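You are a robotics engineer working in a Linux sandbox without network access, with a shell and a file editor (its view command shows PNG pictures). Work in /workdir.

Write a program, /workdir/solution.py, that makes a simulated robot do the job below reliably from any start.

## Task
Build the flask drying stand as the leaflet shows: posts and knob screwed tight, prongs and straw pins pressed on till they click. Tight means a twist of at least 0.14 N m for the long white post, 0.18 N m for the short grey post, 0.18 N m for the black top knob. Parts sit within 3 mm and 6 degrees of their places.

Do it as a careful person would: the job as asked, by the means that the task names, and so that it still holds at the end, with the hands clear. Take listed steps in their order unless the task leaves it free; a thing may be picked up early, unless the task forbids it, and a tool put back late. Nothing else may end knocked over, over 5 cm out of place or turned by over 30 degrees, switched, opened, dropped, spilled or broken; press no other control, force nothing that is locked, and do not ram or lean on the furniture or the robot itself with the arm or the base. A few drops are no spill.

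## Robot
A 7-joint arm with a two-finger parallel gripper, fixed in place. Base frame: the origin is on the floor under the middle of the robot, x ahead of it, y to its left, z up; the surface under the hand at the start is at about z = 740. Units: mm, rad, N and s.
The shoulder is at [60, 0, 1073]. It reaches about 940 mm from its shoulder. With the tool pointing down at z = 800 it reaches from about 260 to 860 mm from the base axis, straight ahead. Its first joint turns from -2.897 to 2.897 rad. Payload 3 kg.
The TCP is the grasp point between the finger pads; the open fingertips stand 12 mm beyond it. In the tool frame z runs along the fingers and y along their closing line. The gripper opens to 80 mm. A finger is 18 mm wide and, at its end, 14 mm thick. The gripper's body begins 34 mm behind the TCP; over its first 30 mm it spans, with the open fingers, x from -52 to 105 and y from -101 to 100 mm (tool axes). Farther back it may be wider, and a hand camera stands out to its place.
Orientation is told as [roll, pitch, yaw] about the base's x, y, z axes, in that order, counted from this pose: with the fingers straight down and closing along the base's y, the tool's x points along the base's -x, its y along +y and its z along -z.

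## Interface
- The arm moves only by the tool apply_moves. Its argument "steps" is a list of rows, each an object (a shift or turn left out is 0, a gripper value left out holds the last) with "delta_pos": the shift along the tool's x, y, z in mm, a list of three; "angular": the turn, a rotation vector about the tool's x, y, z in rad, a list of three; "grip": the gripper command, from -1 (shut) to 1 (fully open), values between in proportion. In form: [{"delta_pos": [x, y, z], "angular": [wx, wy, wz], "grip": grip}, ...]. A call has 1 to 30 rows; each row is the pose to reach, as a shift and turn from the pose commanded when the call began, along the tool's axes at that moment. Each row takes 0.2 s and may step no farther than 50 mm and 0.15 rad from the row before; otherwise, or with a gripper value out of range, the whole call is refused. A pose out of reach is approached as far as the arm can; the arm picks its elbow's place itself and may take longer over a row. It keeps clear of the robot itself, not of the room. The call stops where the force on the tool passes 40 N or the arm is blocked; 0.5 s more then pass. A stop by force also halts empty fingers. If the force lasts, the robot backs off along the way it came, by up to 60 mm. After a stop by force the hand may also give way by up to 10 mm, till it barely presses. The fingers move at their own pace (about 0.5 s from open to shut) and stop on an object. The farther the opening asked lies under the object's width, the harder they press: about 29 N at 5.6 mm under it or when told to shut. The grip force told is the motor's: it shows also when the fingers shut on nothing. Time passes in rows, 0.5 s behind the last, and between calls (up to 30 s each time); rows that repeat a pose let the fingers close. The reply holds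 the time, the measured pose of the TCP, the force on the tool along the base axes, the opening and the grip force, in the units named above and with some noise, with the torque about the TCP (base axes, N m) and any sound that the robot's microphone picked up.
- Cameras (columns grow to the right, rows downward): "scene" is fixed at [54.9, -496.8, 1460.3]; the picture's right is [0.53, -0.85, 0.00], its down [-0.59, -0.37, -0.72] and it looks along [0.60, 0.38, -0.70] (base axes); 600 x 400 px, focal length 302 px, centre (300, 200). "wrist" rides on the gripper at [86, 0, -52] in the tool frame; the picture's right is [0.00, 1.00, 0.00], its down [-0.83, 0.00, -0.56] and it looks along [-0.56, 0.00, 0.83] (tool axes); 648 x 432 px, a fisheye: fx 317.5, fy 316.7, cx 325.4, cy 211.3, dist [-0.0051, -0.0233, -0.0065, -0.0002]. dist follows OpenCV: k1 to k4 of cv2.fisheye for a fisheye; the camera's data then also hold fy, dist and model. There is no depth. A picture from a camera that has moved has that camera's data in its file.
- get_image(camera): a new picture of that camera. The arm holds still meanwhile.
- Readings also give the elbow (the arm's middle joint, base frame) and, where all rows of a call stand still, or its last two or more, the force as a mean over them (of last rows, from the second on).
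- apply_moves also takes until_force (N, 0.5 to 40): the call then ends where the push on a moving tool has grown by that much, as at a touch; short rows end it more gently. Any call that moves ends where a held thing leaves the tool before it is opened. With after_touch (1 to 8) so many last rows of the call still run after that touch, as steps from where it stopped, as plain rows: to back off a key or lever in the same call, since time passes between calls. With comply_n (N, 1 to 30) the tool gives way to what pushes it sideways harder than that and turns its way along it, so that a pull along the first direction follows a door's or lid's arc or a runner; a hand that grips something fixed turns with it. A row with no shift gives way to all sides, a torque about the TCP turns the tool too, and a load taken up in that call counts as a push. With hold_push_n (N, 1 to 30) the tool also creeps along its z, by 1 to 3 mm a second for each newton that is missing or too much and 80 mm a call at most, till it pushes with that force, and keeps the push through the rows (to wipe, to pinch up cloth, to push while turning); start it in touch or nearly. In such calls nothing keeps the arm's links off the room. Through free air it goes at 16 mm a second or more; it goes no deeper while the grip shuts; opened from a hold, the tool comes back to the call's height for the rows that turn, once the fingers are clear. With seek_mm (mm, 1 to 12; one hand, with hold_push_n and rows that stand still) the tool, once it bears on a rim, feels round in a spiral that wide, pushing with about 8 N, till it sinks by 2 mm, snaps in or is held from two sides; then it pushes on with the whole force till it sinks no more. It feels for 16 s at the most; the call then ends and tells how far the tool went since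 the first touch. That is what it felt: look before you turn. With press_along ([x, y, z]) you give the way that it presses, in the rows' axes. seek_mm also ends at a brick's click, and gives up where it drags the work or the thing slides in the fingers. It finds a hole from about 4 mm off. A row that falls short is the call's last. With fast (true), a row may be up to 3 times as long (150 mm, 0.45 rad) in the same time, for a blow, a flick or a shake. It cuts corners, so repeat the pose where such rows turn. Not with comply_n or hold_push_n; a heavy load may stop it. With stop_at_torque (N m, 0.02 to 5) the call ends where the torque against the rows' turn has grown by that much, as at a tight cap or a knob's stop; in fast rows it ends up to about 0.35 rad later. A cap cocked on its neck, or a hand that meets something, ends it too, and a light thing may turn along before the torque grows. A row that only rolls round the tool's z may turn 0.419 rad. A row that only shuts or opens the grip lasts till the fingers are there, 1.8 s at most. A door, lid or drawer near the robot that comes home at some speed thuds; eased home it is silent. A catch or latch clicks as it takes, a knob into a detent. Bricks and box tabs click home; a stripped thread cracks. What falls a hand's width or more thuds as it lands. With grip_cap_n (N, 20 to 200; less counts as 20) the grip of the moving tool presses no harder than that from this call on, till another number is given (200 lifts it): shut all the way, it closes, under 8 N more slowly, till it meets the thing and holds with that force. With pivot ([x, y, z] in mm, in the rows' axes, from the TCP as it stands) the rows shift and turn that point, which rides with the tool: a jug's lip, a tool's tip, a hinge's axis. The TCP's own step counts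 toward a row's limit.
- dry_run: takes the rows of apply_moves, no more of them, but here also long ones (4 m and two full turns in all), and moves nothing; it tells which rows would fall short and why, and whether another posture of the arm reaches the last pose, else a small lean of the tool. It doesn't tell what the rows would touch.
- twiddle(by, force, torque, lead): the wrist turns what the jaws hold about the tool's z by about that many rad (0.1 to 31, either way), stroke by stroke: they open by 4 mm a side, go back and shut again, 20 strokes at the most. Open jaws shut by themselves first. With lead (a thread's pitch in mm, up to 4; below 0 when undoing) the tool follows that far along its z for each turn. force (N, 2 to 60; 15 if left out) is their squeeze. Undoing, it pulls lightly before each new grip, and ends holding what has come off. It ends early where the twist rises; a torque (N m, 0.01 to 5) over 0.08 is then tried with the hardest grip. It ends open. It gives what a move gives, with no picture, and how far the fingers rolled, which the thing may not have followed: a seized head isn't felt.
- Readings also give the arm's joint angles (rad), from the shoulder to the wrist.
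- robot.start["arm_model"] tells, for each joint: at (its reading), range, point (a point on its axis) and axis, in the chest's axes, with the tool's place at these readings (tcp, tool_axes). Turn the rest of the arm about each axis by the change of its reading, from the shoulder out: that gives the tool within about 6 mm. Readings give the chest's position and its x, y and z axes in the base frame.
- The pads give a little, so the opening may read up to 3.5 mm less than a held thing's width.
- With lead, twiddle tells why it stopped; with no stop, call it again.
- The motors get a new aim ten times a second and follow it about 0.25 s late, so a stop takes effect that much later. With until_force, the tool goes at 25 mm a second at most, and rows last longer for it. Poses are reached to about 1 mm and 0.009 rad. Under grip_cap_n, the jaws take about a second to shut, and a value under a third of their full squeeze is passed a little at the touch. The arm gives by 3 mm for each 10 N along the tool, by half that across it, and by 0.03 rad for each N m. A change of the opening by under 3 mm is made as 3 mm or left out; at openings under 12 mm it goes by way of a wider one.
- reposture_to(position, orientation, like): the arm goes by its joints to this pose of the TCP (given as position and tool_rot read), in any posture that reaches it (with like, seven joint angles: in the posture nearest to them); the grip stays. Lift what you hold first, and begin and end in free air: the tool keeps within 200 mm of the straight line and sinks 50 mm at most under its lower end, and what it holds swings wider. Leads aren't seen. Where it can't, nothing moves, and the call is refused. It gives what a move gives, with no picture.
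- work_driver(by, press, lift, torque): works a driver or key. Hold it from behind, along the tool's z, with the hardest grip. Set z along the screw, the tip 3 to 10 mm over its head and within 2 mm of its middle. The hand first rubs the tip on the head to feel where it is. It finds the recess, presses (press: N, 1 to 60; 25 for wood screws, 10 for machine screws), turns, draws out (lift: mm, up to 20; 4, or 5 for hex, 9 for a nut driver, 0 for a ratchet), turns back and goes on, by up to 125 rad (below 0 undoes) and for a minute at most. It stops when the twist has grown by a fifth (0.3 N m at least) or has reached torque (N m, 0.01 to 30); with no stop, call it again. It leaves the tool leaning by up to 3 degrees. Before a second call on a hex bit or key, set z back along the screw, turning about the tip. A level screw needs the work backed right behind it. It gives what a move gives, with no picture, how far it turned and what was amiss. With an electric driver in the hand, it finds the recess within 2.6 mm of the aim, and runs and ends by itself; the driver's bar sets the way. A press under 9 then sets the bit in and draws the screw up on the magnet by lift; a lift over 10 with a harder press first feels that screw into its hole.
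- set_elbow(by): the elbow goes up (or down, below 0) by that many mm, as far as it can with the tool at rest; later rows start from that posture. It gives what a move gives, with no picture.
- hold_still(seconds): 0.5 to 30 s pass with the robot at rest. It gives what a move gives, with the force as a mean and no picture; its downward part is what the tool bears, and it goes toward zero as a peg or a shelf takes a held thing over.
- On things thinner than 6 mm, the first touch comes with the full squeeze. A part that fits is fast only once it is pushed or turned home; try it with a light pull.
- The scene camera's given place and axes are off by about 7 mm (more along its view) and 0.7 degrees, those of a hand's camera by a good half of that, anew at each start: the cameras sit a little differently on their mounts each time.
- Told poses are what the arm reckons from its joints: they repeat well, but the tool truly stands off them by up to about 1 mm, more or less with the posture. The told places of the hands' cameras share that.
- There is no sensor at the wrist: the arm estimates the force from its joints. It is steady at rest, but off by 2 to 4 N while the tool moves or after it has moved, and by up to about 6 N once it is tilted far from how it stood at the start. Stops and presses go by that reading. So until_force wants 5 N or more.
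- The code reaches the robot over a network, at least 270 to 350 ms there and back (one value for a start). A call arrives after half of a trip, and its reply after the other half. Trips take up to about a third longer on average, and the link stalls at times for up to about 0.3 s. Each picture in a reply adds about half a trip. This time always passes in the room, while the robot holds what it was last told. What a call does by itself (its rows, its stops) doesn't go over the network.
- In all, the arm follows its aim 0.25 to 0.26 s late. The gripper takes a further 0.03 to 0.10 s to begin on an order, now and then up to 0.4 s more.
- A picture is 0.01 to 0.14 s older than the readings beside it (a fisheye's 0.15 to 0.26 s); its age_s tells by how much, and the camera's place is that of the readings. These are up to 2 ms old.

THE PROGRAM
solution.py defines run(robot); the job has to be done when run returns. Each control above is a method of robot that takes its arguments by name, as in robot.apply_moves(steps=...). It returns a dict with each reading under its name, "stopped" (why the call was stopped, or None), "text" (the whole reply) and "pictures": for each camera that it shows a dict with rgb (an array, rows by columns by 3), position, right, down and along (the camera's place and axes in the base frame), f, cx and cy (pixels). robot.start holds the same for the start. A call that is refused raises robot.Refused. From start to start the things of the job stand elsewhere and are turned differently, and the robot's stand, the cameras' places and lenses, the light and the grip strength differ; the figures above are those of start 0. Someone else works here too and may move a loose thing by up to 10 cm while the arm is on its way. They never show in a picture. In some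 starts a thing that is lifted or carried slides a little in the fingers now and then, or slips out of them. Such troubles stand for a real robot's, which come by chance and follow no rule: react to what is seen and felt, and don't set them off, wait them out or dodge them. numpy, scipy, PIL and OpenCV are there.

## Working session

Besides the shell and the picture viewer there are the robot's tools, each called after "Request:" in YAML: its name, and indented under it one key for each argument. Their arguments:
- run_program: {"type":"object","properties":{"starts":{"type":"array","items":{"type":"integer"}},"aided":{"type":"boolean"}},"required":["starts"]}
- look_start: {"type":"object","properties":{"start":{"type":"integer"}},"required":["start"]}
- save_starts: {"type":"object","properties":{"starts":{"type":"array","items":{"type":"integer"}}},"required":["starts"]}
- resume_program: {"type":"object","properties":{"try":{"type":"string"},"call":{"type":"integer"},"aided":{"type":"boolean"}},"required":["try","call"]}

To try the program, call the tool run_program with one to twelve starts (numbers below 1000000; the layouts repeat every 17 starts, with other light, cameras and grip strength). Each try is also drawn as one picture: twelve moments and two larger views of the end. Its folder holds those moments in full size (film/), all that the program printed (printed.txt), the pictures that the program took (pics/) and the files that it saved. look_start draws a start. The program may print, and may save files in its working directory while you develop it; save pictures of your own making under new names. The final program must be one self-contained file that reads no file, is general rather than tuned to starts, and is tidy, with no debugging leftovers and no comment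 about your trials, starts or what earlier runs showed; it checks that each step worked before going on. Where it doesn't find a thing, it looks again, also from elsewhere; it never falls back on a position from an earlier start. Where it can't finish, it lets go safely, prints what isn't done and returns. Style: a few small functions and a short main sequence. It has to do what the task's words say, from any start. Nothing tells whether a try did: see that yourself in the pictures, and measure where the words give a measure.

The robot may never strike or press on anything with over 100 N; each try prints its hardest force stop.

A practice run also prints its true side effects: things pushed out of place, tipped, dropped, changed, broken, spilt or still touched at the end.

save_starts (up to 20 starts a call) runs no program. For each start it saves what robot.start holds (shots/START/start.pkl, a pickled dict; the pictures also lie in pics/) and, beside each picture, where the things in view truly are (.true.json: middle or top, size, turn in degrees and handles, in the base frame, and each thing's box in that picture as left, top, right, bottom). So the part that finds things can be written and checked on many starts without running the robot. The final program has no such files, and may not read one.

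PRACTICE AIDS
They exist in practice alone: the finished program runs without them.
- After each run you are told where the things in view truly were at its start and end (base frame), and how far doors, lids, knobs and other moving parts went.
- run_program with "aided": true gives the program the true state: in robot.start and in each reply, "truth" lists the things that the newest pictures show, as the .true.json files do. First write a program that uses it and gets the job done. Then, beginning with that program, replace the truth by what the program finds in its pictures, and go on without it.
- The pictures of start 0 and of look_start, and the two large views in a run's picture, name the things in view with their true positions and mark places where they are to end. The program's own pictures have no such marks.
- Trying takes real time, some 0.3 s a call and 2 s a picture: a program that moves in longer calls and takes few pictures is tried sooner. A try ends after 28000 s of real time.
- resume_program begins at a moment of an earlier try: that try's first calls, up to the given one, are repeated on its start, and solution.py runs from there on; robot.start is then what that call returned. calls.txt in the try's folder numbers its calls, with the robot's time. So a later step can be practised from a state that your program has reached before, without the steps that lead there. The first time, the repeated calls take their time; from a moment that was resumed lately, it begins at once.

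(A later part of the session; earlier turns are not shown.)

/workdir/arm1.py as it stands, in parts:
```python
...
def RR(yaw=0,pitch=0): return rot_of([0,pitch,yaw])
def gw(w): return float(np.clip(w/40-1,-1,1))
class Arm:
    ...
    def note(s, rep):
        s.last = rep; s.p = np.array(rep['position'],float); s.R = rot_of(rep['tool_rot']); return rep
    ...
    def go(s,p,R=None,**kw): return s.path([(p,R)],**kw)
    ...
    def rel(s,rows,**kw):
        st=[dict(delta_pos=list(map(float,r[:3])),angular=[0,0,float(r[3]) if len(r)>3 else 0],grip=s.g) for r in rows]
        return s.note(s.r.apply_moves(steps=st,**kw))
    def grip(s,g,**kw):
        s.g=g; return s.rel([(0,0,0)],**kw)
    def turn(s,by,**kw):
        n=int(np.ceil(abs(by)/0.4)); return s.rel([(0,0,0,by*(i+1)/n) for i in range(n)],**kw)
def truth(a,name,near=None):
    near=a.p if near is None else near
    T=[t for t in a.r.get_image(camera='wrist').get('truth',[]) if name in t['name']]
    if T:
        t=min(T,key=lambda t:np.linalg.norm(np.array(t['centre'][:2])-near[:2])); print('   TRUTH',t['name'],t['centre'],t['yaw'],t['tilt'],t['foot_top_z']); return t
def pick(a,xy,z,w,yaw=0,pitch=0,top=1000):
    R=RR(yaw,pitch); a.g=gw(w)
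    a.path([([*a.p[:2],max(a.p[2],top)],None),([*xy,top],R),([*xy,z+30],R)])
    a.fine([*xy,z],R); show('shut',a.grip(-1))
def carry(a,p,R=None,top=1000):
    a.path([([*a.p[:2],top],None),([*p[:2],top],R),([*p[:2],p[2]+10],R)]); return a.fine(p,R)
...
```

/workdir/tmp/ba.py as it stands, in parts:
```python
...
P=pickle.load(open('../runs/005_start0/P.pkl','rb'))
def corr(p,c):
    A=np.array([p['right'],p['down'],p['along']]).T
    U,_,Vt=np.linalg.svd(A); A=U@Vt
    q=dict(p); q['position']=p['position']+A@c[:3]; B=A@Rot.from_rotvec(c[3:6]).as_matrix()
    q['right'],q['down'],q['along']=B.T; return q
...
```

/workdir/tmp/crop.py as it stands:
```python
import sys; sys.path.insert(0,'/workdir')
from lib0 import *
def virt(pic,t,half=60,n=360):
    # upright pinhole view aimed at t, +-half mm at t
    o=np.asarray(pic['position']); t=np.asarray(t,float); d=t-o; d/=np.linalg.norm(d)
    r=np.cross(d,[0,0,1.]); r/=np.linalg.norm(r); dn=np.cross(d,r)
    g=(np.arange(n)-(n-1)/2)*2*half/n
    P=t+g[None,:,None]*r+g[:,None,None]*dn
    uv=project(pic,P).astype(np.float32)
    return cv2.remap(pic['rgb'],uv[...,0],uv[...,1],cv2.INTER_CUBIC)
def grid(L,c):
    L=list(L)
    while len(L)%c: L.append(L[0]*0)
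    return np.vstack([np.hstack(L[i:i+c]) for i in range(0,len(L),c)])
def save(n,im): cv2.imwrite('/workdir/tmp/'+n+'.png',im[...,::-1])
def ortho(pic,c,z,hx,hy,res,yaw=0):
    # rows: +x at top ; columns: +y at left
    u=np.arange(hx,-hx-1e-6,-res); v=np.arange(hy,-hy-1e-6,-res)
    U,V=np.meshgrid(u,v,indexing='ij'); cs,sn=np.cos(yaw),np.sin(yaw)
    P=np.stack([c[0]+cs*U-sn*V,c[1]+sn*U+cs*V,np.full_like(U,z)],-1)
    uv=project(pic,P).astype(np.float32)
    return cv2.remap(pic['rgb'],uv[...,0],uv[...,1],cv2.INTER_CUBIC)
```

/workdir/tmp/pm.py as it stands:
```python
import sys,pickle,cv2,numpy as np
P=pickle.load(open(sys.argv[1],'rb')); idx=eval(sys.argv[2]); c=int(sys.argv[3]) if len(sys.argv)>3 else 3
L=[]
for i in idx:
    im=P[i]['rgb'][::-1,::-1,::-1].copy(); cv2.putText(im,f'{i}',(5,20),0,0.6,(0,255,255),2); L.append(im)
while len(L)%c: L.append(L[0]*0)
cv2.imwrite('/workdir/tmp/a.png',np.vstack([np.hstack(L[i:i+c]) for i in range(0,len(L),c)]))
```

```bash
cd /workdir; cat lib0.py arm1.py > solution.py; cat >> solution.py <<'E'
def sh(tag,r):
    known=('time','position','tool_rot','force:','wrist_torque','grip_width','grasp_force','joint angles','elbow','joints allow','chest')
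    ex=[l for l in r['text'].split('\n') if not l.startswith(known)]
    print(tag,r['time'],r['position'],r['force'],r['wrist_torque'][2],'w',r['grip_width'],r['grasp_force'],'j3 %.1f j7 %.2f'%(r['joint angles'][2],r['joint angles'][6]),'|'.join(ex)[:230]); return r
show=sh
def down(a,z,f=10,step=1.5):
    d=a.p[2]-z; n=int(np.ceil(d/step)); v=a.R.T@[0,0,-1.]
    return sh('down',a.rel([v*d*(i+1)/n for i in range(n)],until_force=f))
def fit(a,xy,z0,z1,R,top):
    carry(a,np.array([*xy,z0+3]),R,top=top); a.r.get_image(camera='wrist')
    down(a,z1-2)
def away(a,w,top):
    sh('open',a.grip(gw(w))); a.go([*a.p[:2],top])
def spin(a,name,w):
    sh('press',a.rel([(0,0,0)]*3,hold_push_n=6))
    for k in range(4):
        a.grip(gw(w)); a.turn(-3.2-a.last['joint angles'][6]); a.grip(-1)
        n=12; sh('turn',a.rel([(0,0,0.08*(i+1),0.4*(i+1)) for i in range(n)])); truth(a,name)
    a.grip(gw(w)); a.turn(-a.last['joint angles'][6])
    for k in range(2):
        sh('twiddle',a.note(a.r.twiddle(by=6,lead=1.25,torque=0.25))); truth(a,name)
    a.g=gw(w); a.grip(a.g); a.go([*a.p[:2],1060]); a.go(a.p,RR())
def tower(a,off):
    T=S+off
    pick(a,(624,-439),740+79,40); fit(a,T,790+79,782+79,RR(),1000); spin(a,'long',40)
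    pick(a,(539,-73),740+17,40); fit(a,T,888+17,856+17,RR(),1000); away(a,40,1000); truth(a,'dish')
    pick(a,(650,-209),740+53,40); fit(a,T,888+53,880+53,RR(),1030); spin(a,'grey',40)
    y=np.radians(48); h=np.array([741.6,-319])+12*np.array([-np.sin(y),np.cos(y)])
    pick(a,h,740+20.5,40,yaw=y-np.radians(30),top=1040); fit(a,T,960+20.5,928+20.5,RR(0),1040); away(a,40,1060); truth(a,'hanger')
    a.go([450,-130,1060]); a.go([430,-130,880],hold=2); k=truth(a,'knob')
    pick(a,k['centre'][:2],740+15,46,top=880); fit(a,T,960+15,952+15,RR(),1060); spin(a,'knob',46); truth(a,'hanger')
def small(a,off):
    R=RR(0,-0.45)
    pick(a,(781,181),740+60,62,pitch=-0.45); fit(a,B+off+[-48,0],790+60,778+60,R,1000); away(a,62,1000); truth(a,'cup')
    for xy,v in (((671,197),56),((718,249),-56)):
        pick(a,xy,740+85,24); fit(a,B+off+[-56.7,v],791+85,778+85,RR(),1020); truth(a,'pin')
        for f in (8,16,26): sh('push%d'%f,a.rel([(0,0,0)]*4,hold_push_n=f))
        truth(a,'pin'); away(a,24,1020); truth(a,'pin')
    C=[(45,112),(-44.3,112),(45,-112),(-44.3,-112)]
    for xy,c in zip(((578,171),(787,279),(539,-266),(487,-398)),C):
        pick(a,xy,740+118,30,top=1050); fit(a,B+off+c,791.5+118,778+118,RR(-np.sign(c[1])*np.pi/2),1070); truth(a,'prong')
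        for f in (8,16,26): sh('push%d'%f,a.rel([(0,0,0)]*4,hold_push_n=f))
        truth(a,'prong'); away(a,30,1050); truth(a,'prong'); a.go(a.p,RR())
    for xy,c in zip(((548,51),(721,297),(649,-299)),C):
        pick(a,xy,740+14,36,top=1000); fit(a,B+off+c,917+14,905+14,RR(-np.sign(c[1])*np.pi/2),1000); truth(a,'tip')
        for f in (8,16): sh('push%d'%f,a.rel([(0,0,0)]*4,hold_push_n=f))
        truth(a,'tip'); away(a,36,1000); truth(a,'tip'); a.go(a.p,RR())
def run(robot):
    a=Arm(robot); x=round(a.p[0])
    if x==375: tower(a,np.array([0,0.]))
    elif x==398: small(a,np.array([0,0.]))
    elif x==386: tower(a,np.array([0.,1.5]))
    else: small(a,np.array([0,1.5]))
    print('\n'*30)
E
```

```text
(no output)
```

Request:
run_program:
  starts: [0,17,34,51]
  aided: true

```text
start 0: the program crashed; ended at 236 s after 105 calls; force stops 0; side effects: none; picture: runs/013_start0/film.png
truly, at the start (base frame, mm): white drip tray middle [501.0, 343.0, 750.0], turned 53.0 degrees; green prong tip middle [877.0, 295.0, 752.0], turned -163.0 degrees; green prong tip middle [721.0, 297.0, 752.0], turned -58.0 degrees; green prong tip middle [649.0, -299.0, 752.0], turned 76.0 degrees; green prong tip middle [548.0, 51.0, 752.0], turned 33.0 degrees; brush cup middle [781.0, 181.0, 776.0], turned 166.0 degrees; green lid dish middle [539.0, -73.0, 750.0], turned -103.0 degrees; seal hanger middle [742.0, -319.0, 750.0], turned 48.0 degrees; flask prong middle [578.0, 171.0, 809.0], turned 19.0 degrees; flask prong middle [787.0, 279.0, 809.0], turned 68.0 degrees; flask prong middle [539.0, -266.0, 809.0], turned 100.0 degrees; flask prong middle [487.0, -398.0, 809.0], turned 78.0 degrees; straw pin middle [671.0, 197.0, 790.0], turned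 -56.0 degrees; straw pin middle [718.0, 249.0, 790.0], turned -124.0 degrees; long white post middle [624.0, -439.0, 795.0], turned 20.0 degrees; short grey post middle [650.0, -209.0, 782.0], turned -50.0 degrees
truly, at the end (base frame, mm): white drip tray middle [501.0, 343.0, 750.0], turned 53.0 degrees; green prong tip middle [877.0, 295.0, 752.0], turned -163.0 degrees; green prong tip middle [721.0, 297.0, 752.0], turned -58.0 degrees; green prong tip middle [649.0, -299.0, 752.0], turned 76.0 degrees; green prong tip middle [548.0, 51.0, 752.0], turned 33.0 degrees; brush cup middle [781.0, 181.0, 776.0], turned 166.0 degrees; green lid dish middle [765.0, -20.0, 866.0], turned -104.0 degrees; seal hanger middle [771.0, -31.0, 938.0], turned 30.0 degrees; flask prong middle [578.0, 171.0, 809.0], turned 19.0 degrees; flask prong middle [787.0, 279.0, 809.0], turned 68.0 degrees; flask prong middle [539.0, -266.0, 809.0], turned 100.0 degrees; flask prong middle [487.0, -398.0, 809.0], turned 78.0 degrees; straw pin middle [671.0, 197.0, 790.0], turned -56.0 degrees; straw pin middle [718.0, 249.0, 790.0], turned -124.0 degrees; long white post middle [765.0, -20.0, 833.0], turned 20.0 degrees; short grey post middle [765.0, -20.0, 918.0], turned -66.0 degrees
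876.0]
shut 123.2 [650.2, -209.4, 792.8] [-1.3, -0.3, -1.3] 0.03 w 20.6 28.7 j3 -0.5 j7 -0.72 mean force: [-1.03, -0.14, -1.03]
down 132.8 [765.0, -20.1, 932.4] [3.0, 2.1, 0.9] -0.09 w 20.6 29.2 j3 -0.6 j7 -0.27 
press 134.3 [765.0, -20.2, 932.4] [1.5, 2.0, 5.8] -0.05 w 20.6 28.5 j3 -0.6 j7 -0.27 mean force: [1.11, 1.66, 5.03]
turn 143.0 [765.0, -20.4, 928.5] [1.3, 1.5, 1.1] 0.13 w 21.0 28.8 j3 -0.9 j7 1.48 
   TRUTH short grey post [765.0, -20.0, 921.0] 37.0 0 [879.0, 963.0]
turn 152.8 [765.0, -20.2, 927.5] [0.0, 1.9, 2.2] -0.06 w 21.0 28.9 j3 -0.9 j7 1.59 
   TRUTH short grey post [765.0, -20.0, 920.0] 129.0 0 [878.0, 962.0]
turn 162.4 [765.0, -20.3, 926.4] [-0.5, 1.1, 1.6] -0.06 w 20.8 29.0 j3 -0.9 j7 1.60 
   TRUTH short grey post [765.0, -20.0, 919.0] -135.0 0 [877.0, 961.0]
turn 172.2 [765.1, -20.2, 925.7] [-0.4, 0.5, 1.5] -0.17 w 20.6 29.0 j3 -0.9 j7 1.60 
   TRUTH short grey post [765.0, -20.0, 918.0] -40.0 0 [876.0, 960.0]
twiddle 188.1 [765.3, -20.4, 925.6] [-0.1, 0.2, -1.8] -0.02 w 33.0 0.1 j3 -0.7 j7 0.57 mean force: [0.04, 0.2, -1.88]|fingers rolled: 0.209|strokes: 2|stopped: the twist at the wrist rose to the torque asked for
   TRUTH short grey post [765.0, -20.0, 918.0] -64.0 0 [876.0, 960.0]
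twiddle 199.8 [765.1, -20.1, 925.6] [0.9, 0.4, -1.1] 0.06 w 33.0 0.1 j3 -0.7 j7 0.62 mean force: [0.82, 0.4, -1.08]|fingers rolled: 0.017|strokes: 2|stopped: the twist at the wrist rose to the torque asked for
   TRUTH short grey post [765.0, -20.0, 918.0] -66.0 0 [876.0, 960.0]
shut 213.8 [732.4, -310.8, 760.5] [-0.8, -0.3, -2.2] -0.04 w 25.2 28.8 j3 -0.5 j7 -1.01 mean force: [-0.91, -0.21, -2.25]
down 227.2 [764.9, -20.3, 948.5] [0.0, -0.4, 0.7] 0.21 w 25.2 28.8 j3 -0.6 j7 -0.25 
open 228.5 [764.7, -20.3, 946.9] [1.2, 0.2, -2.0] 0.03 w 40.1 0.1 j3 -0.6 j7 -0.25 mean force: [0.79, -0.06, -1.3]
   TRUTH seal hanger [771.0, -31.0, 938.0] 30.0 0 [928.0, 948.0]
Traceback (most recent call last):
  File "solution.py", line 137, in run
    if x==375: tower(a,np.array([0,0.]))
               ~~~~~^^^^^^^^^^^^^^^^^^^^
  File "solution.py", line 118, in tower
    pick(a,k['centre'][:2],740+15,46,top=880); fit(a,T,960+15,952+15,RR(),1060); spin(a,'knob',46); truth(a,'hanger')
           ~^^^^^^^^^^
TypeError: 'NoneType' object is not subscriptable

start 17: the program ran to its end; ended at 303 s after 172 calls; force stops 3, the hardest at 48 N; side effects: none; picture: runs/013_start17/film.png
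truly, at the start (base frame, mm): white drip tray middle [501.0, 343.0, 750.0], turned 53.0 degrees; green prong tip middle [877.0, 295.0, 752.0], turned -163.0 degrees; green prong tip middle [721.0, 297.0, 752.0], turned -58.0 degrees; green prong tip middle [649.0, -300.0, 752.0], turned 76.0 degrees; green prong tip middle [548.0, 51.0, 752.0], turned 33.0 degrees; brush cup middle [781.0, 181.0, 776.0], turned 166.0 degrees; green lid dish middle [539.0, -73.0, 750.0], turned -103.0 degrees; seal hanger middle [741.0, -319.0, 750.0], turned 48.0 degrees; flask prong middle [578.0, 171.0, 809.0], turned 19.0 degrees; flask prong middle [787.0, 279.0, 809.0], turned 68.0 degrees; flask prong middle [539.0, -266.0, 809.0], turned 100.0 degrees; flask prong middle [487.0, -398.0, 809.0], turned 78.0 degrees; straw pin middle [671.0, 197.0, 790.0], turned -56.0 degrees; straw pin middle [718.0, 249.0, 790.0], turned -124.0 degrees; long white post middle [624.0, -440.0, 795.0], turned 20.0 degrees; short grey post middle [650.0, -210.0, 782.0], turned -50.0 degrees
truly, at the end (base frame, mm): white drip tray middle [501.0, 343.0, 750.0], turned 53.0 degrees; green prong tip middle [877.0, 295.0, 752.0], turned -163.0 degrees; green prong tip middle [680.0, 92.0, 918.0], turned -147.0 degrees; green prong tip middle [649.0, -300.0, 752.0], turned 76.0 degrees; green prong tip middle [770.0, 92.0, 918.0], turned -57.0 degrees; brush cup middle [675.0, -20.0, 814.0], turned 166.0 degrees; green lid dish middle [539.0, -73.0, 750.0], turned -103.0 degrees; seal hanger middle [741.0, -319.0, 750.0], turned 48.0 degrees; flask prong middle [770.0, 92.0, 848.0], turned -72.0 degrees; flask prong middle [680.0, 92.0, 848.0], turned -20.0 degrees; flask prong middle [770.0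, -132.0, 848.0], turned -168.0 degrees; flask prong middle [680.0, -132.0, 848.0], turned 167.0 degrees; straw pin middle [667.0, 36.0, 828.0], turned -54.0 degrees; straw pin middle [667.0, -76.0, 828.0], turned -126.0 degrees; long white post middle [624.0, -440.0, 795.0], turned 20.0 degrees; short grey post middle [650.0, -210.0, 782.0], turned -50.0 degrees
0, 930.0]
push8 234.5 [769.8, 91.8, 919.9] [2.0, 1.3, 8.3] 0.18 w 19.5 31.1 j3 -0.2 j7 1.61 mean force: [2.66, 1.68, 7.63]
push16 236.1 [769.9, 91.7, 919.9] [0.6, 2.3, 16.2] 0.19 w 19.5 31.0 j3 -0.2 j7 1.60 mean force: [1.17, 2.24, 14.37]
   TRUTH green prong tip [770.0, 92.0, 918.0] -57.0 0 [906.0, 930.0]
open 238.7 [769.8, 91.7, 919.8] [1.0, 2.0, 1.5] 0.2 w 35.5 0.1 j3 -0.2 j7 1.60 mean force: [1.13, 1.91, 1.63]
   TRUTH green prong tip [770.0, 92.0, 918.0] -57.0 0 [906.0, 930.0]
shut 251.5 [721.4, 297.3, 754.0] [1.0, 1.3, 0.1] 0.2 w 19.7 30.8 j3 0.1 j7 0.45 mean force: [1.11, 1.09, 0.26]
down 263.3 [680.0, 92.3, 928.3] [0.9, 0.9, 1.8] 0.23 w 19.5 30.5 j3 -0.2 j7 1.64 stopped in row 8: the force on the tool changed by as much as was asked; the commanded pose now lies on the row's line, as far along as the tool got
   TRUTH green prong tip [680.0, 93.0, 927.0] -147.0 1 [915.0, 939.0]
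push8 265.4 [679.9, 92.3, 928.1] [0.9, -0.5, 7.5] 0.24 w 19.5 30.8 j3 -0.2 j7 1.64 mean force: [0.87, -0.22, 6.53]
push16 267.0 [679.9, 91.8, 919.1] [2.1, -0.5, 6.9] 0.22 w 19.5 31.5 j3 -0.2 j7 1.64 mean force: [1.39, -0.42, 7.3]
   TRUTH green prong tip [680.0, 92.0, 918.0] -147.0 1 [906.0, 930.0]
open 269.1 [679.9, 91.8, 919.0] [1.0, 0.7, 1.9] 0.23 w 35.7 0.1 j3 -0.2 j7 1.64 mean force: [1.11, 0.61, 1.97]
   TRUTH green prong tip [680.0, 92.0, 918.0] -147.0 0 [906.0, 930.0]
shut 282.3 [656.0, -301.3, 785.9] [1.3, 1.4, 3.2] 0.05 w 0.0 24.4 j3 -0.1 j7 -0.62 mean force: [1.36, 1.43, 3.15]|stops so far: 3, the hardest at 48 N
down 291.6 [768.4, -132.1, 929.1] [0.3, 1.3, 2.8] 0.22 w 0.0 24.5 j3 0.1 j7 -1.71 stops so far: 3, the hardest at 48 N|stopped in row 9: the force on the tool changed by as much as was asked; the commanded pose now lies on the row's line, as far along as the tool got
   TRUTH green prong tip [649.0, -300.0, 752.0] 76.0 0 [740.0, 764.0]
push8 293.7 [768.3, -132.0, 929.0] [-0.1, 1.2, 8.0] 0.26 w 0.0 23.6 j3 0.1 j7 -1.71 mean force: [-0.56, 1.28, 6.7]|stops so far: 3, the hardest at 48 N
push16 295.3 [768.4, -132.1, 929.0] [-3.6, 1.9, 16.1] 0.25 w 0.0 24.0 j3 0.1 j7 -1.71 mean force: [-3.36, 1.87, 14.41]|stops so far: 3, the hardest at 48 N
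   TRUTH green prong tip [649.0, -300.0, 752.0] 76.0 0 [740.0, 764.0]
open 298.0 [768.8, -132.1, 929.0] [-0.2, 1.4, -0.1] 0.17 w 35.9 0.1 j3 0.1 j7 -1.71 mean force: [-0.13, 1.42, 0.11]|stops so far: 3, the hardest at 48 N
   TRUTH green prong tip [649.0, -300.0, 752.0] 76.0 0 [740.0, 764.0]

start 34: the program crashed; ended at 232 s after 104 calls; force stops 0; side effects: none; picture: runs/013_start34/film.png
truly, at the start (base frame, mm): white drip tray middle [501.0, 343.0, 750.0], turned 53.0 degrees; green prong tip middle [877.0, 295.0, 752.0], turned -163.0 degrees; green prong tip middle [721.0, 297.0, 752.0], turned -58.0 degrees; green prong tip middle [649.0, -299.0, 752.0], turned 76.0 degrees; green prong tip middle [548.0, 51.0, 752.0], turned 33.0 degrees; brush cup middle [781.0, 181.0, 776.0], turned 166.0 degrees; green lid dish middle [539.0, -73.0, 750.0], turned -103.0 degrees; seal hanger middle [742.0, -319.0, 750.0], turned 48.0 degrees; flask prong middle [578.0, 171.0, 809.0], turned 19.0 degrees; flask prong middle [787.0, 279.0, 809.0], turned 68.0 degrees; flask prong middle [539.0, -266.0, 809.0], turned 100.0 degrees; flask prong middle [487.0, -398.0, 809.0], turned 78.0 degrees; straw pin middle [671.0, 197.0, 790.0], turned -56.0 degrees; straw pin middle [718.0, 249.0, 790.0], turned -124.0 degrees; long white post middle [624.0, -439.0, 795.0], turned 20.0 degrees; short grey post middle [650.0, -209.0, 782.0], turned -50.0 degrees
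truly, at the end (base frame, mm): white drip tray middle [501.0, 343.0, 750.0], turned 53.0 degrees; green prong tip middle [877.0, 295.0, 752.0], turned -163.0 degrees; green prong tip middle [721.0, 297.0, 752.0], turned -58.0 degrees; green prong tip middle [649.0, -299.0, 752.0], turned 76.0 degrees; green prong tip middle [548.0, 51.0, 752.0], turned 33.0 degrees; brush cup middle [781.0, 181.0, 776.0], turned 166.0 degrees; green lid dish middle [765.0, -19.0, 866.0], turned -104.0 degrees; seal hanger middle [771.0, -29.0, 938.0], turned 30.0 degrees; flask prong middle [578.0, 171.0, 809.0], turned 19.0 degrees; flask prong middle [787.0, 279.0, 809.0], turned 68.0 degrees; flask prong middle [539.0, -266.0, 809.0], turned 100.0 degrees; flask prong middle [487.0, -398.0, 809.0], turned 78.0 degrees; straw pin middle [671.0, 197.0, 790.0], turned -56.0 degrees; straw pin middle [718.0, 249.0, 790.0], turned -124.0 degrees; long white post middle [765.0, -19.0, 833.0], turned 20.0 degrees; short grey post middle [765.0, -19.0, 918.0], turned -69.0 degrees
, 876.0]
shut 121.0 [649.8, -209.2, 792.9] [0.6, 0.2, 1.4] 0.06 w 20.5 25.8 j3 -0.3 j7 -0.56 mean force: [0.52, 0.15, 1.41]
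down 130.6 [764.8, -19.2, 933.0] [1.9, -1.9, 3.5] 0.19 w 20.5 25.7 j3 -0.3 j7 -0.15 
press 132.1 [764.8, -19.2, 933.0] [1.6, -1.8, 6.5] 0.2 w 20.5 25.9 j3 -0.3 j7 -0.15 mean force: [1.9, -1.86, 5.2]
turn 140.8 [764.8, -19.6, 929.1] [2.6, -2.0, 1.4] 0.12 w 20.8 26.0 j3 -0.6 j7 1.48 
   TRUTH short grey post [765.0, -19.0, 921.0] 35.0 0 [879.0, 963.0]
turn 150.8 [764.7, -19.9, 928.4] [4.3, -3.5, 0.5] -0.05 w 20.8 25.7 j3 -0.6 j7 1.59 
   TRUTH short grey post [765.0, -19.0, 920.0] 122.0 0 [878.0, 962.0]
turn 160.7 [764.6, -19.8, 927.1] [2.3, -0.5, 2.1] -0.01 w 20.8 25.5 j3 -0.6 j7 1.60 
   TRUTH short grey post [765.0, -19.0, 919.0] -152.0 0 [877.0, 961.0]
turn 170.3 [764.7, -19.2, 926.3] [3.9, -2.0, 0.4] 0.25 w 20.8 25.7 j3 -0.6 j7 1.59 
   TRUTH short grey post [765.0, -19.0, 918.0] -62.0 0 [876.0, 960.0]
twiddle 185.5 [764.4, -18.4, 926.4] [-0.6, -0.4, 2.1] 0.0 w 33.0 0.1 j3 -0.3 j7 0.24 mean force: [-0.5, -0.52, 2.04]|fingers rolled: 0.035|strokes: 2|stopped: the twist at the wrist rose to the torque asked for
   TRUTH short grey post [765.0, -19.0, 918.0] -67.0 0 [876.0, 960.0]
twiddle 197.2 [764.5, -18.6, 926.4] [0.4, -1.1, 0.2] 0.11 w 33.0 0.1 j3 -0.3 j7 0.28 mean force: [0.54, -1.32, 0.17]|fingers rolled: 0.017|strokes: 2|stopped: the twist at the wrist rose to the torque asked for
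   TRUTH short grey post [765.0, -19.0, 918.0] -69.0 0 [876.0, 960.0]
shut 210.4 [732.7, -311.7, 760.8] [0.4, -1.2, 1.4] -0.05 w 25.2 26.1 j3 -0.2 j7 -0.88 mean force: [0.27, -0.92, 1.38]
down 223.6 [764.9, -18.6, 949.0] [0.2, 0.8, 6.8] 0.14 w 25.2 26.3 j3 -0.3 j7 -0.12 
open 224.8 [764.7, -18.4, 946.9] [-0.6, -1.4, 2.6] 0.03 w 40.2 0.1 j3 -0.3 j7 -0.12 mean force: [-0.26, -0.74, 3.57]
   TRUTH seal hanger [771.0, -29.0, 938.0] 30.0 0 [928.0, 948.0]
Traceback (most recent call last):
  File "solution.py", line 139, in run
    elif x==386: tower(a,np.array([0.,1.5]))
                 ~~~~~^^^^^^^^^^^^^^^^^^^^^^
  File "solution.py", line 118, in tower
    pick(a,k['centre'][:2],740+15,46,top=880); fit(a,T,960+15,952+15,RR(),1060); spin(a,'knob',46); truth(a,'hanger')
           ~^^^^^^^^^^
TypeError: 'NoneType' object is not subscriptable

start 51: the program ran to its end; ended at 314 s after 173 calls; force stops 2, the hardest at 48 N; side effects: none; picture: runs/013_start51/film.png
truly, at the start (base frame, mm): white drip tray middle [501.0, 343.0, 750.0], turned 53.0 degrees; green prong tip middle [877.0, 295.0, 752.0], turned -163.0 degrees; green prong tip middle [721.0, 297.0, 752.0], turned -58.0 degrees; green prong tip middle [649.0, -300.0, 752.0], turned 76.0 degrees; green prong tip middle [548.0, 51.0, 752.0], turned 33.0 degrees; brush cup middle [781.0, 181.0, 776.0], turned 166.0 degrees; green lid dish middle [539.0, -73.0, 750.0], turned -103.0 degrees; seal hanger middle [741.0, -319.0, 750.0], turned 48.0 degrees; flask prong middle [578.0, 171.0, 809.0], turned 19.0 degrees; flask prong middle [787.0, 279.0, 809.0], turned 68.0 degrees; flask prong middle [539.0, -266.0, 809.0], turned 100.0 degrees; flask prong middle [487.0, -398.0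, 809.0], turned 78.0 degrees; straw pin middle [671.0, 197.0, 790.0], turned -56.0 degrees; straw pin middle [718.0, 249.0, 790.0], turned -124.0 degrees; long white post middle [624.0, -440.0, 795.0], turned 20.0 degrees; short grey post middle [650.0, -210.0, 782.0], turned -50.0 degrees
truly, at the end (base frame, mm): white drip tray middle [501.0, 343.0, 750.0], turned 53.0 degrees; green prong tip middle [877.0, 295.0, 752.0], turned -163.0 degrees; green prong tip middle [680.0, 92.0, 918.0], turned -147.0 degrees; green prong tip middle [649.0, -300.0, 752.0], turned 76.0 degrees; green prong tip middle [770.0, 92.0, 918.0], turned -57.0 degrees; brush cup middle [676.0, -20.0, 814.0], turned 166.0 degrees; green lid dish middle [539.0, -73.0, 750.0], turned -103.0 degrees; seal hanger middle [741.0, -319.0, 750.0], turned 48.0 degrees; flask prong middle [770.0, 92.0, 848.0], turned -72.0 degrees; flask prong middle [680.0, 92.0, 848.0], turned -20.0 degrees; flask prong middle [770.0, -132.0, 848.0], turned -168.0 degrees; flask prong middle [680.0, -132.0, 848.0], turned 167.0 degrees; straw pin middle [667.0, 36.0, 828.0], turned -54.0 degrees; straw pin middle [667.0, -76.0, 828.0], turned -127.0 degrees; long white post middle [624.0, -440.0, 795.0], turned 20.0 degrees; short grey post middle [650.0, -210.0, 782.0], turned -49.0 degrees
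0.04 w 19.6 27.5 j3 -0.5 j7 1.48 mean force: [0.79, -1.3, 6.34]
push16 244.9 [769.5, 92.2, 918.9] [-0.8, -2.1, 12.8] -0.02 w 19.6 27.6 j3 -0.5 j7 1.48 mean force: [0.14, -2.16, 7.63]
   TRUTH green prong tip [770.0, 92.0, 918.0] -56.0 0 [906.0, 930.0]
open 247.6 [769.5, 92.1, 918.8] [-1.2, -0.7, -0.9] -0.01 w 35.7 0.1 j3 -0.5 j7 1.48 mean force: [-1.17, -0.83, -0.78]
   TRUTH green prong tip [770.0, 92.0, 918.0] -57.0 0 [906.0, 930.0]
shut 260.6 [721.3, 297.0, 753.2] [-0.5, -0.6, 0.5] -0.04 w 19.9 27.1 j3 -0.2 j7 0.32 mean force: [-0.47, -0.62, 0.59]
down 271.6 [679.9, 92.5, 928.0] [-0.7, -2.4, 0.2] -0.02 w 19.6 27.0 j3 -0.5 j7 1.52 stopped in row 9: the force on the tool changed by as much as was asked; the commanded pose now lies on the row's line, as far along as the tool got
   TRUTH green prong tip [680.0, 93.0, 927.0] -147.0 1 [915.0, 939.0]
push8 273.8 [679.9, 92.5, 927.8] [-1.3, -4.6, 8.1] -0.04 w 19.6 27.1 j3 -0.5 j7 1.53 mean force: [-1.2, -4.29, 7.17]
push16 275.5 [680.2, 92.5, 919.1] [-4.4, -3.8, 15.7] -0.09 w 19.9 26.5 j3 -0.5 j7 1.52 mean force: [-2.38, -3.71, 10.78]
   TRUTH green prong tip [680.0, 92.0, 918.0] -147.0 0 [906.0, 930.0]
open 277.7 [680.7, 93.3, 918.9] [-0.4, -2.0, -1.2] -0.07 w 35.7 0.0 j3 -0.5 j7 1.52 mean force: [-0.56, -1.94, -0.76]
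   TRUTH green prong tip [680.0, 92.0, 918.0] -147.0 0 [906.0, 930.0]
shut 291.4 [655.7, -301.9, 784.2] [-2.2, -0.1, 0.2] 0.02 w 0.0 20.9 j3 -0.3 j7 -0.76 mean force: [-2.21, -0.07, 0.22]|stops so far: 2, the hardest at 48 N
down 302.5 [768.3, -131.0, 929.4] [-0.1, -1.7, -0.3] -0.07 w 0.0 20.8 j3 -0.1 j7 -1.81 stops so far: 2, the hardest at 48 N|stopped in row 9: the force on the tool changed by as much as was asked; the commanded pose now lies on the row's line, as far along as the tool got
   TRUTH green prong tip [649.0, -300.0, 752.0] 76.0 0 [740.0, 764.0]
push8 304.8 [768.5, -130.9, 929.3] [-2.2, -2.3, 8.2] -0.08 w 0.0 21.3 j3 -0.1 j7 -1.80 mean force: [-1.86, -2.11, 6.89]|stops so far: 2, the hardest at 48 N
push16 306.5 [768.5, -131.0, 929.3] [-5.9, -1.5, 16.4] -0.09 w 0.0 21.1 j3 -0.1 j7 -1.80 mean force: [-5.26, -1.73, 14.49]|stops so far: 2, the hardest at 48 N
   TRUTH green prong tip [649.0, -300.0, 752.0] 76.0 0 [740.0, 764.0]
open 308.8 [768.7, -131.0, 928.3] [-0.3, -1.2, -0.4] -0.07 w 36.0 0.1 j3 -0.1 j7 -1.80 mean force: [-0.35, -1.16, -0.24]|stops so far: 2, the hardest at 48 N
   TRUTH green prong tip [649.0, -300.0, 752.0] 76.0 0 [740.0, 764.0]
```

```bash
cd /workdir; cut -c1-260 runs/013_start17/printed.txt | head -75; echo; cut -c1-260 runs/013_start0/printed.txt | head -24
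```

```text
shut 8.5 [780.8, 181.5, 800.0] [1.4, 0.4, -0.1] 0.33 w 44.9 31.1 j3 -0.2 j7 0.42 mean force: [1.31, 0.57, -0.1]
down 18.7 [675.3, -19.8, 838.0] [1.3, -0.1, 1.9] 0.31 w 44.9 31.3 j3 0.0 j7 -0.23 stopped in row 11: the force on the tool changed by as much as was asked; the commanded pose now lies on the row's line, as far along as the tool got
open 20.1 [675.3, -19.8, 838.0] [1.5, -0.2, 1.5] 0.31 w 61.9 0.0 j3 0.0 j7 -0.23 mean force: [1.47, -0.15, 1.54]
   TRUTH brush cup [675.0, -20.0, 814.0] 166.0 0 [778.0, 850.0]
shut 28.3 [671.1, 196.9, 825.0] [0.2, 1.2, 0.8] 0.17 w 2.9 30.6 j3 -0.0 j7 0.30 mean force: [0.24, 1.22, 0.66]
down 38.4 [667.1, 36.2, 868.1] [0.9, -0.3, 2.3] 0.14 w 2.9 30.5 j3 -0.1 j7 0.02 stopped in row 12: the force on the tool changed by as much as was asked; the commanded pose now lies on the row's line, as far along as the tool got
   TRUTH straw pin [667.0, 36.0, 833.0] -55.0 0 [783.0, 883.0]
push8 40.5 [667.0, 36.4, 868.1] [0.8, -1.2, 8.3] 0.1 w 2.9 31.1 j3 -0.1 j7 0.02 mean force: [1.0, -1.18, 6.75]
push16 42.2 [667.7, 36.5, 866.5] [-0.7, -1.1, 15.5] 0.18 w 2.9 31.0 j3 -0.1 j7 0.02 mean force: [-0.76, -0.99, 14.37]
push26 43.9 [667.9, 36.0, 862.7] [-1.7, -0.7, 25.4] 0.23 w 2.9 30.6 j3 -0.1 j7 0.01 mean force: [-1.61, -0.93, 21.45]|heard: snap
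   TRUTH straw pin [667.0, 36.0, 828.0] -54.0 0 [778.0, 878.0]
open 46.5 [667.8, 36.0, 862.6] [0.0, 0.3, 1.9] 0.19 w 23.9 0.1 j3 -0.1 j7 0.02 mean force: [-0.09, 0.3, 2.08]
   TRUTH straw pin [667.0, 36.0, 828.0] -54.0 0 [778.0, 878.0]
shut 55.9 [718.2, 248.9, 824.3] [0.5, 0.9, 0.8] 0.2 w 2.9 30.4 j3 0.0 j7 0.37 mean force: [0.52, 0.89, 0.81]
down 66.8 [667.3, -75.9, 867.0] [0.6, 0.2, 2.6] 0.29 w 2.9 30.6 j3 -0.1 j7 -0.17 stopped in row 12: the force on the tool changed by as much as was asked; the commanded pose now lies on the row's line, as far along as the tool got
   TRUTH straw pin [667.0, -76.0, 833.0] -125.0 0 [783.0, 883.0]
push8 68.9 [667.1, -75.7, 867.0] [0.1, 0.4, 8.7] 0.26 w 2.9 31.1 j3 -0.1 j7 -0.17 mean force: [0.34, 0.39, 7.06]
push16 70.6 [667.3, -75.6, 862.5] [0.6, 0.2, 8.0] 0.31 w 2.9 30.9 j3 -0.1 j7 -0.17 mean force: [-0.69, 0.43, 10.62]|heard: snap
push26 72.2 [668.7, -76.2, 861.9] [-2.4, 0.5, 26.6] 0.22 w 2.9 30.6 j3 -0.1 j7 -0.18 mean force: [-1.85, 0.17, 22.43]
   TRUTH straw pin [668.0, -76.0, 828.0] -126.0 1 [778.0, 878.0]
open 74.4 [669.4, -76.3, 861.6] [1.6, 0.8, 0.7] 0.09 w 23.9 0.0 j3 -0.1 j7 -0.18 mean force: [1.01, 1.09, 1.32]
   TRUTH straw pin [668.0, -76.0, 828.0] -126.0 1 [778.0, 878.0]
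shut 84.1 [578.2, 171.4, 857.7] [0.9, -0.3, 0.7] 0.15 w 11.1 31.0 j3 0.1 j7 0.35 mean force: [0.89, -0.38, 0.93]
down 97.0 [769.7, 92.0, 896.8] [-0.1, 1.0, 6.1] 0.19 w 11.1 30.8 j3 -0.1 j7 1.65 
   TRUTH flask prong [770.0, 92.0, 849.0] -72.0 0 [779.0, 918.0]
push8 99.1 [769.4, 91.8, 896.8] [1.2, 2.6, 7.5] 0.19 w 11.1 30.8 j3 -0.1 j7 1.65 mean force: [0.99, 2.2, 7.05]
push16 100.7 [770.0, 92.0, 896.6] [0.2, 1.3, 15.4] 0.22 w 11.1 30.7 j3 -0.1 j7 1.65 mean force: [0.11, 1.4, 13.84]
push26 102.3 [770.4, 92.0, 895.5] [-6.0, 0.1, 25.7] 0.31 w 11.1 30.5 j3 -0.1 j7 1.65 mean force: [-4.61, 0.37, 23.09]|heard: snap
   TRUTH flask prong [770.0, 92.0, 848.0] -72.0 0 [778.0, 917.0]
open 104.9 [770.2, 92.0, 895.4] [0.9, 1.4, 0.7] 0.29 w 30.0 0.1 j3 -0.1 j7 1.65 mean force: [0.82, 1.35, 0.85]
   TRUTH flask prong [770.0, 92.0, 848.0] -72.0 0 [778.0, 917.0]
shut 116.2 [786.9, 279.1, 858.3] [1.1, 0.9, 1.7] 0.24 w 11.1 30.6 j3 0.1 j7 0.41 mean force: [1.09, 0.87, 1.59]
down 129.6 [680.1, 92.4, 897.3] [-1.6, 1.6, 9.5] 0.26 w 11.1 31.5 j3 -0.1 j7 1.66 
   TRUTH flask prong [680.0, 92.0, 849.0] -21.0 0 [779.0, 918.0]
push8 131.8 [680.3, 92.1, 897.3] [-0.7, 1.0, 8.8] 0.21 w 11.1 31.0 j3 -0.1 j7 1.66 mean force: [-0.63, 0.82, 7.89]
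push16 133.4 [680.6, 92.4, 897.2] [-0.1, 0.3, 14.6] 0.23 w 11.1 30.8 j3 -0.1 j7 1.66 mean force: [-0.44, 0.36, 13.4]
push26 135.0 [680.9, 92.2, 896.5] [-5.4, -0.1, 26.0] 0.2 w 11.1 30.9 j3 -0.1 j7 1.66 mean force: [-4.34, 0.04, 23.37]|heard: snap
   TRUTH flask prong [680.0, 92.0, 848.0] -20.0 0 [778.0, 917.0]
open 137.0 [681.1, 92.0, 896.3] [0.5, 0.8, 0.3] 0.21 w 30.0 0.2 j3 -0.1 j7 1.67 mean force: [0.16, 0.92, 0.61]
   TRUTH flask prong [680.0, 92.0, 848.0] -20.0 0 [778.0, 917.0]
shut 150.7 [539.1, -266.0, 858.2] [1.4, 0.5, 0.8] 0.17 w 11.1 31.0 j3 -0.2 j7 -0.59 mean force: [1.4, 0.48, 0.74]
down 163.6 [769.1, -132.0, 897.3] [1.5, 1.4, 6.7] 0.24 w 11.1 31.2 j3 -0.0 j7 -1.75 
   TRUTH flask prong [769.0, -132.0, 849.0] -168.0 0 [779.0, 918.0]
push8 165.8 [769.5, -131.9, 897.3] [0.4, 2.0, 6.1] 0.26 w 11.1 31.5 j3 -0.0 j7 -1.75 mean force: [0.48, 2.16, 7.05]
push16 167.5 [770.0, -132.6, 897.0] [-0.3, 2.2, 15.5] 0.27 w 11.1 31.1 j3 0.0 j7 -1.75 mean force: [-0.4, 2.31, 13.54]
push26 169.1 [770.2, -132.2, 896.1] [-5.9, 3.0, 25.9] 0.16 w 11.1 31.1 j3 -0.0 j7 -1.75 mean force: [-3.9, 2.33, 23.13]|heard: snap
   TRUTH flask prong [770.0, -132.0, 848.0] -168.0 0 [778.0, 917.0]
open 171.8 [770.1, -132.1, 895.9] [0.9, 0.7, 2.0] 0.19 w 30.0 0.0 j3 0.0 j7 -1.75 mean force: [0.8, 0.76, 2.14]
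   TRUTH flask prong [770.0, -132.0, 848.0] -168.0 0 [778.0, 917.0]
shut 185.5 [487.0, -398.3, 857.9] [1.6, 2.1, 0.5] 0.02 w 11.1 30.8 j3 -0.4 j7 -0.93 mean force: [1.5, 1.96, 0.44]
down 198.4 [679.5, -132.0, 897.1] [0.0, -0.1, 7.1] 0.06 w 11.1 31.8 j3 -0.1 j7 -1.83 
   TRUTH flask prong [680.0, -132.0, 849.0] 168.0 0 [779.0, 918.0]
push8 200.6 [679.2, -132.2, 897.1] [1.0, 0.7, 6.7] 0.08 w 11.1 31.0 j3 -0.1 j7 -1.83 mean force: [0.66, 0.55, 7.13]
push16 202.2 [680.2, -132.6, 896.9] [-0.4, 1.1, 15.5] 0.03 w 11.1 31.2 j3 -0.1 j7 -1.83 mean force: [-0.62, 0.78, 14.32]
push26 203.8 [680.3, -132.3, 895.7] [-4.4, 2.2, 25.5] 0.13 w 11.1 31.5 j3 -0.1 j7 -1.83 mean force: [-3.51, 2.14, 22.64]|heard: snap
   TRUTH flask prong [680.0, -132.0, 848.0] 167.0 0 [778.0, 917.0]
open 206.2 [680.2, -132.3, 895.5] [0.1, 0.2, 1.7] 0.05 w 30.0 0.0 j3 -0.1 j7 -1.83 mean force: [-0.06, 0.29, 1.73]
   TRUTH flask prong [680.0, -132.0, 848.0] 167.0 0 [778.0, 917.0]
shut 219.9 [548.0, 51.3, 754.4] [0.3, 1.6, -0.6] 0.2 w 19.5 31.0 j3 -0.1 j7 -0.01 mean force: [0.24, 1.42, -0.71]
down 232.3 [769.8, 91.8, 919.9] [3.3, 1.5, 4.8] 0.17 w 19.5 30.9 j3 -0.2 j7 1.61 
   TRUTH green prong tip [770.0, 92.0, 918.0] -57.0 0 [906.0, 930.0]
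push8 234.5 [769.8, 91.8, 919.9] [2.0, 1.3, 8.3] 0.18 w 19.5 31.1 j3 -0.2 j7 1.61 mean force: [2.66, 1.68, 7.63]
push16 236.1 [769.9, 91.7, 919.9] [0.6, 2.3, 16.2] 0.19 w 19.5 31.0 j3 -0.2 j7 1.60 mean force: [1.17, 2.24, 14.37]
   TRUTH green prong tip [770.0, 92.0, 918.0] -57.0 0 [906.0, 930.0]
open 238.7 [769.8, 91.7, 919.8] [1.0, 2.0, 1.5] 0.2 w 35.5 0.1 j3 -0.2 j7 1.60 mean force: [1.13, 1.91, 1.63]
   TRUTH green prong tip [770.0, 92.0, 918.0] -57.0 0 [906.0, 930.0]
shut 251.5 [721.4, 297.3, 754.0] [1.0, 1.3, 0.1] 0.2 w 19.7 30.8 j3 0.1 j7 0.45 mean force: [1.11, 1.09, 0.26]
down 263.3 [680.0, 92.3, 928.3] [0.9, 0.9, 1.8] 0.23 w 19.5 30.5 j3 -0.2 j7 1.64 stopped in row 8: the force on the tool changed by as much as was asked; the commanded pose now lies on the row's line, as far along as the tool got
   TRUTH green prong tip [680.0, 93.0, 927.0] -147.0 1 [915.0, 939.0]
push8 265.4 [679.9, 92.3, 928.1] [0.9, -0.5, 7.5] 0.24 w 19.5 30.8 j3 -0.2 j7 1.64 mean force: [0.87, -0.22, 6.53]
push16 267.0 [679.9, 91.8, 919.1] [2.1, -0.5, 6.9] 0.22 w 19.5 31.5 j3 -0.2 j7 1.64 mean force: [1.39, -0.42, 7.3]
   TRUTH green prong tip [680.0, 92.0, 918.0] -147.0 1 [906.0, 930.0]
open 269.1 [679.9, 91.8, 919.0] [1.0, 0.7, 1.9] 0.23 w 35.7 0.1 j3 -0.2 j7 1.64 mean force: [1.11, 0.61, 1.97]
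   TRUTH green prong tip [680.0, 92.0, 918.0] -147.0 0 [906.0, 930.0]
shut 282.3 [656.0, -301.3, 785.9] [1.3, 1.4, 3.2] 0.05 w 0.0 24.4 j3 -0.1 j7 -0.62 mean force: [1.36, 1.43, 3.15]|stops so far: 3, the hardest at 48 N

shut 10.6 [623.5, -439.2, 819.5] [0.6, 0.8, -1.3] -0.14 w 20.6 29.0 j3 -0.6 j7 -0.96 mean force: [0.7, 0.71, -1.25]
down 19.7 [764.6, -19.8, 861.4] [-2.9, 2.9, 3.8] -0.02 w 20.6 29.7 j3 -0.5 j7 -0.28 
press 21.1 [764.6, -19.8, 861.4] [-3.9, 3.0, 5.7] -0.01 w 20.6 28.9 j3 -0.5 j7 -0.28 mean force: [-3.63, 2.97, 5.4]
turn 30.4 [765.0, -19.8, 857.5] [2.3, 3.7, -1.3] 0.01 w 21.0 29.1 j3 -0.8 j7 1.47 
   TRUTH long white post [765.0, -20.0, 836.0] 105.0 0 [781.0, 891.0]
turn 40.2 [765.1, -20.0, 856.4] [0.4, 2.9, -0.4] -0.19 w 20.8 29.1 j3 -0.8 j7 1.59 
   TRUTH long white post [765.0, -20.0, 835.0] -164.0 0 [780.0, 890.0]
turn 49.8 [765.0, -20.3, 855.1] [-1.0, 1.3, -1.2] -0.01 w 20.8 28.9 j3 -0.8 j7 1.61 
   TRUTH long white post [765.0, -20.0, 834.0] -76.0 0 [779.0, 889.0]
turn 59.7 [764.9, -20.6, 854.5] [-0.4, -0.7, -1.3] 0.18 w 20.8 29.2 j3 -0.8 j7 1.59 
   TRUTH long white post [765.0, -20.0, 833.0] 20.0 0 [778.0, 888.0]
twiddle 74.4 [764.8, -19.9, 854.1] [-0.2, 0.7, 0.0] -0.13 w 33.2 0.0 j3 -0.6 j7 0.20 mean force: [-0.15, 0.7, -0.16]|fingers rolled: 0.017|strokes: 2|stopped: the twist at the wrist rose to the torque asked for
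   TRUTH long white post [765.0, -20.0, 833.0] 20.0 0 [778.0, 888.0]
twiddle 86.1 [764.7, -19.7, 854.0] [-0.8, -0.7, -1.3] 0.01 w 33.2 0.1 j3 -0.6 j7 0.23 mean force: [-0.88, -0.61, -1.21]|fingers rolled: 0.017|strokes: 2|stopped: the twist at the wrist rose to the torque asked for
   TRUTH long white post [765.0, -20.0, 833.0] 20.0 0 [778.0, 888.0]
shut 99.3 [539.6, -73.4, 756.6] [-0.4, 0.7, 0.1] 0.1 w 24.8 28.8 j3 -0.4 j7 -0.60 mean force: [-0.33, 0.61, 0.05]
down 112.4 [765.7, -20.0, 872.6] [0.3, 1.1, 0.5] 0.23 w 24.8 28.5 j3 -0.6 j7 -0.28 
open 113.7 [765.5, -19.7, 871.4] [0.2, 0.9, -1.1] 0.16 w 39.9 0.0 j3 -0.6 j7 -0.28 mean force: [0.23, 1.04, -0.4]
   TRUTH green lid dish [765.0, -20.0, 866.0] -104.0 0 [856.0, 876.0]
shut 123.2 [650.2, -209.4, 792.8] [-1.3, -0.3, -1.3] 0.03 w 20.6 28.7 j3 -0.5 j7 -0.72 mean force: [-1.03, -0.14, -1.03]
down 132.8 [765.0, -20.1, 932.4] [3.0, 2.1, 0.9] -0.09 w 20.6 29.2 j3 -0.6 j7 -0.27 
press 134.3 [765.0, -20.2, 932.4] [1.5, 2.0, 5.8] -0.05 w 20.6 28.5 j3 -0.6 j7 -0.27 mean force: [1.11, 1.66, 5.03]
turn 143.0 [765.0, -20.4, 928.5] [1.3, 1.5, 1.1] 0.13 w 21.0 28.8 j3 -0.9 j7 1.48 
   TRUTH short grey post [765.0, -20.0, 921.0] 37.0 0 [879.0, 963.0]
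```

View /workdir/runs/013_start17/film.png

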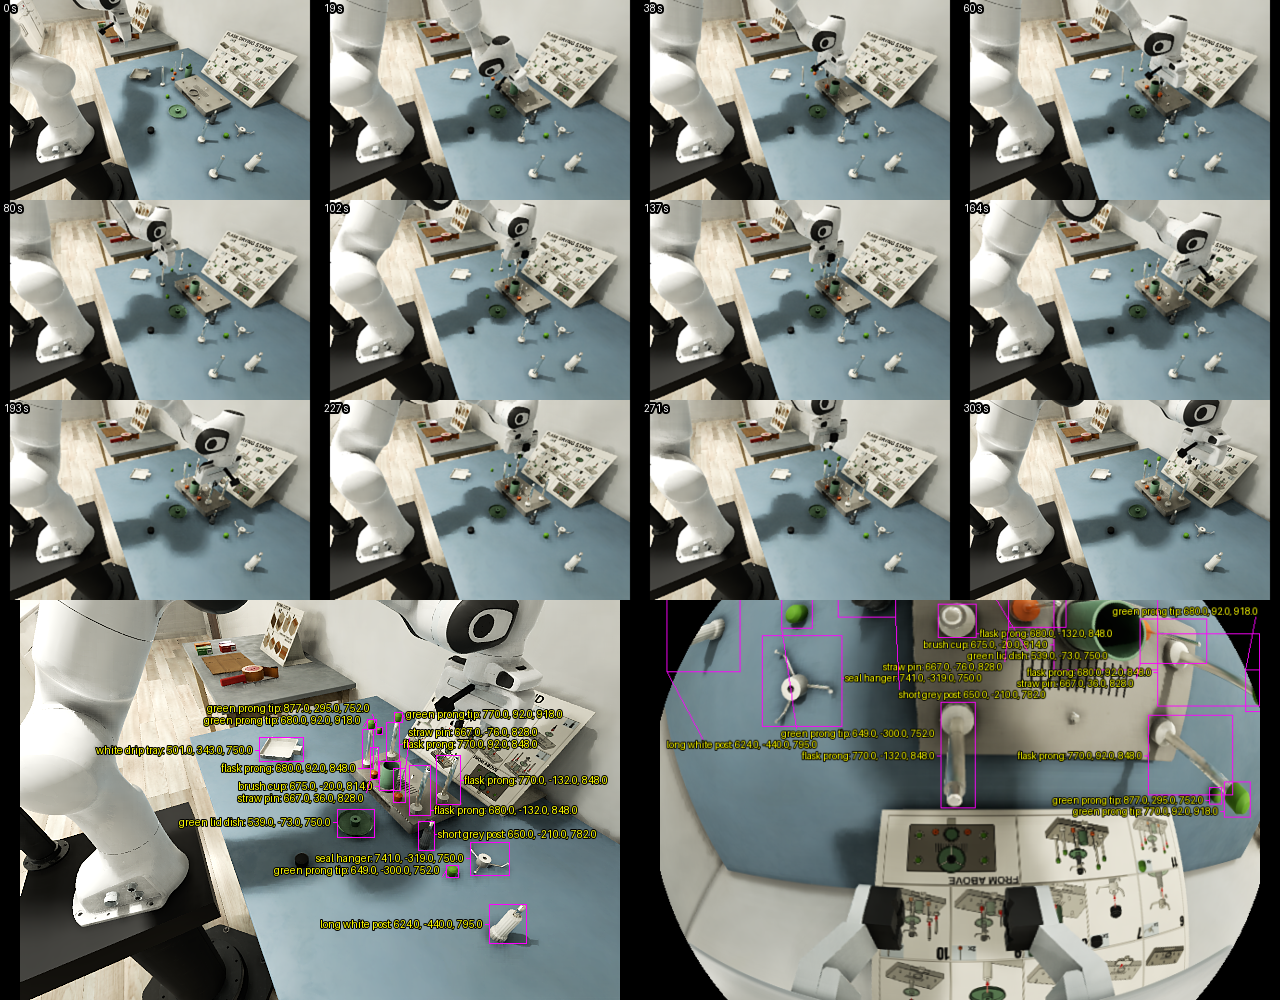

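```bash
cd /workdir/tmp; python3 - <<'E'
from ba import *
c=np.load('cal0.npy')[6:]
p=corr(P[24],c)
o=ortho(p,(420,-130),762,40,40,0.25)
g=o.astype(float).max(2)<60
g=ni.binary_fill_holes(g); l,n=ni.label(g); k=np.argmax(np.bincount(l.ravel())[1:])+1
r,cc=ni.center_of_mass(l==k); print(460-r*.25,-90-cc*.25,np.sqrt((l==k).sum()/np.pi)*.25)
save('a',o)
E
tail -12 ../runs/013_start34/calls.txt | cut -c1-200; cat ../runs/013_start0/calls.txt | grep -n twiddle | cut -c1-200
```

```text
381.7205332086062 -125.62581852198316 4.61162436356806
93 210.4 s apply_moves
94 214.3 s apply_moves
95 215.8 s apply_moves
96 217.2 s apply_moves
97 217.6 s get_image
98 223.6 s apply_moves
99 224.8 s apply_moves
100 226.5 s apply_moves
101 226.9 s get_image
102 229.5 s apply_moves
103 231.6 s apply_moves
104 231.9 s get_image
33:33 74.4 s twiddle
35:35 86.1 s twiddle
84:84 188.1 s twiddle
86:86 199.8 s twiddle
```

```bash
cd /workdir; python3 tmp/pm.py runs/005_start0/P.pkl "[24,25,26]" 3
```

```text
(no output)
```

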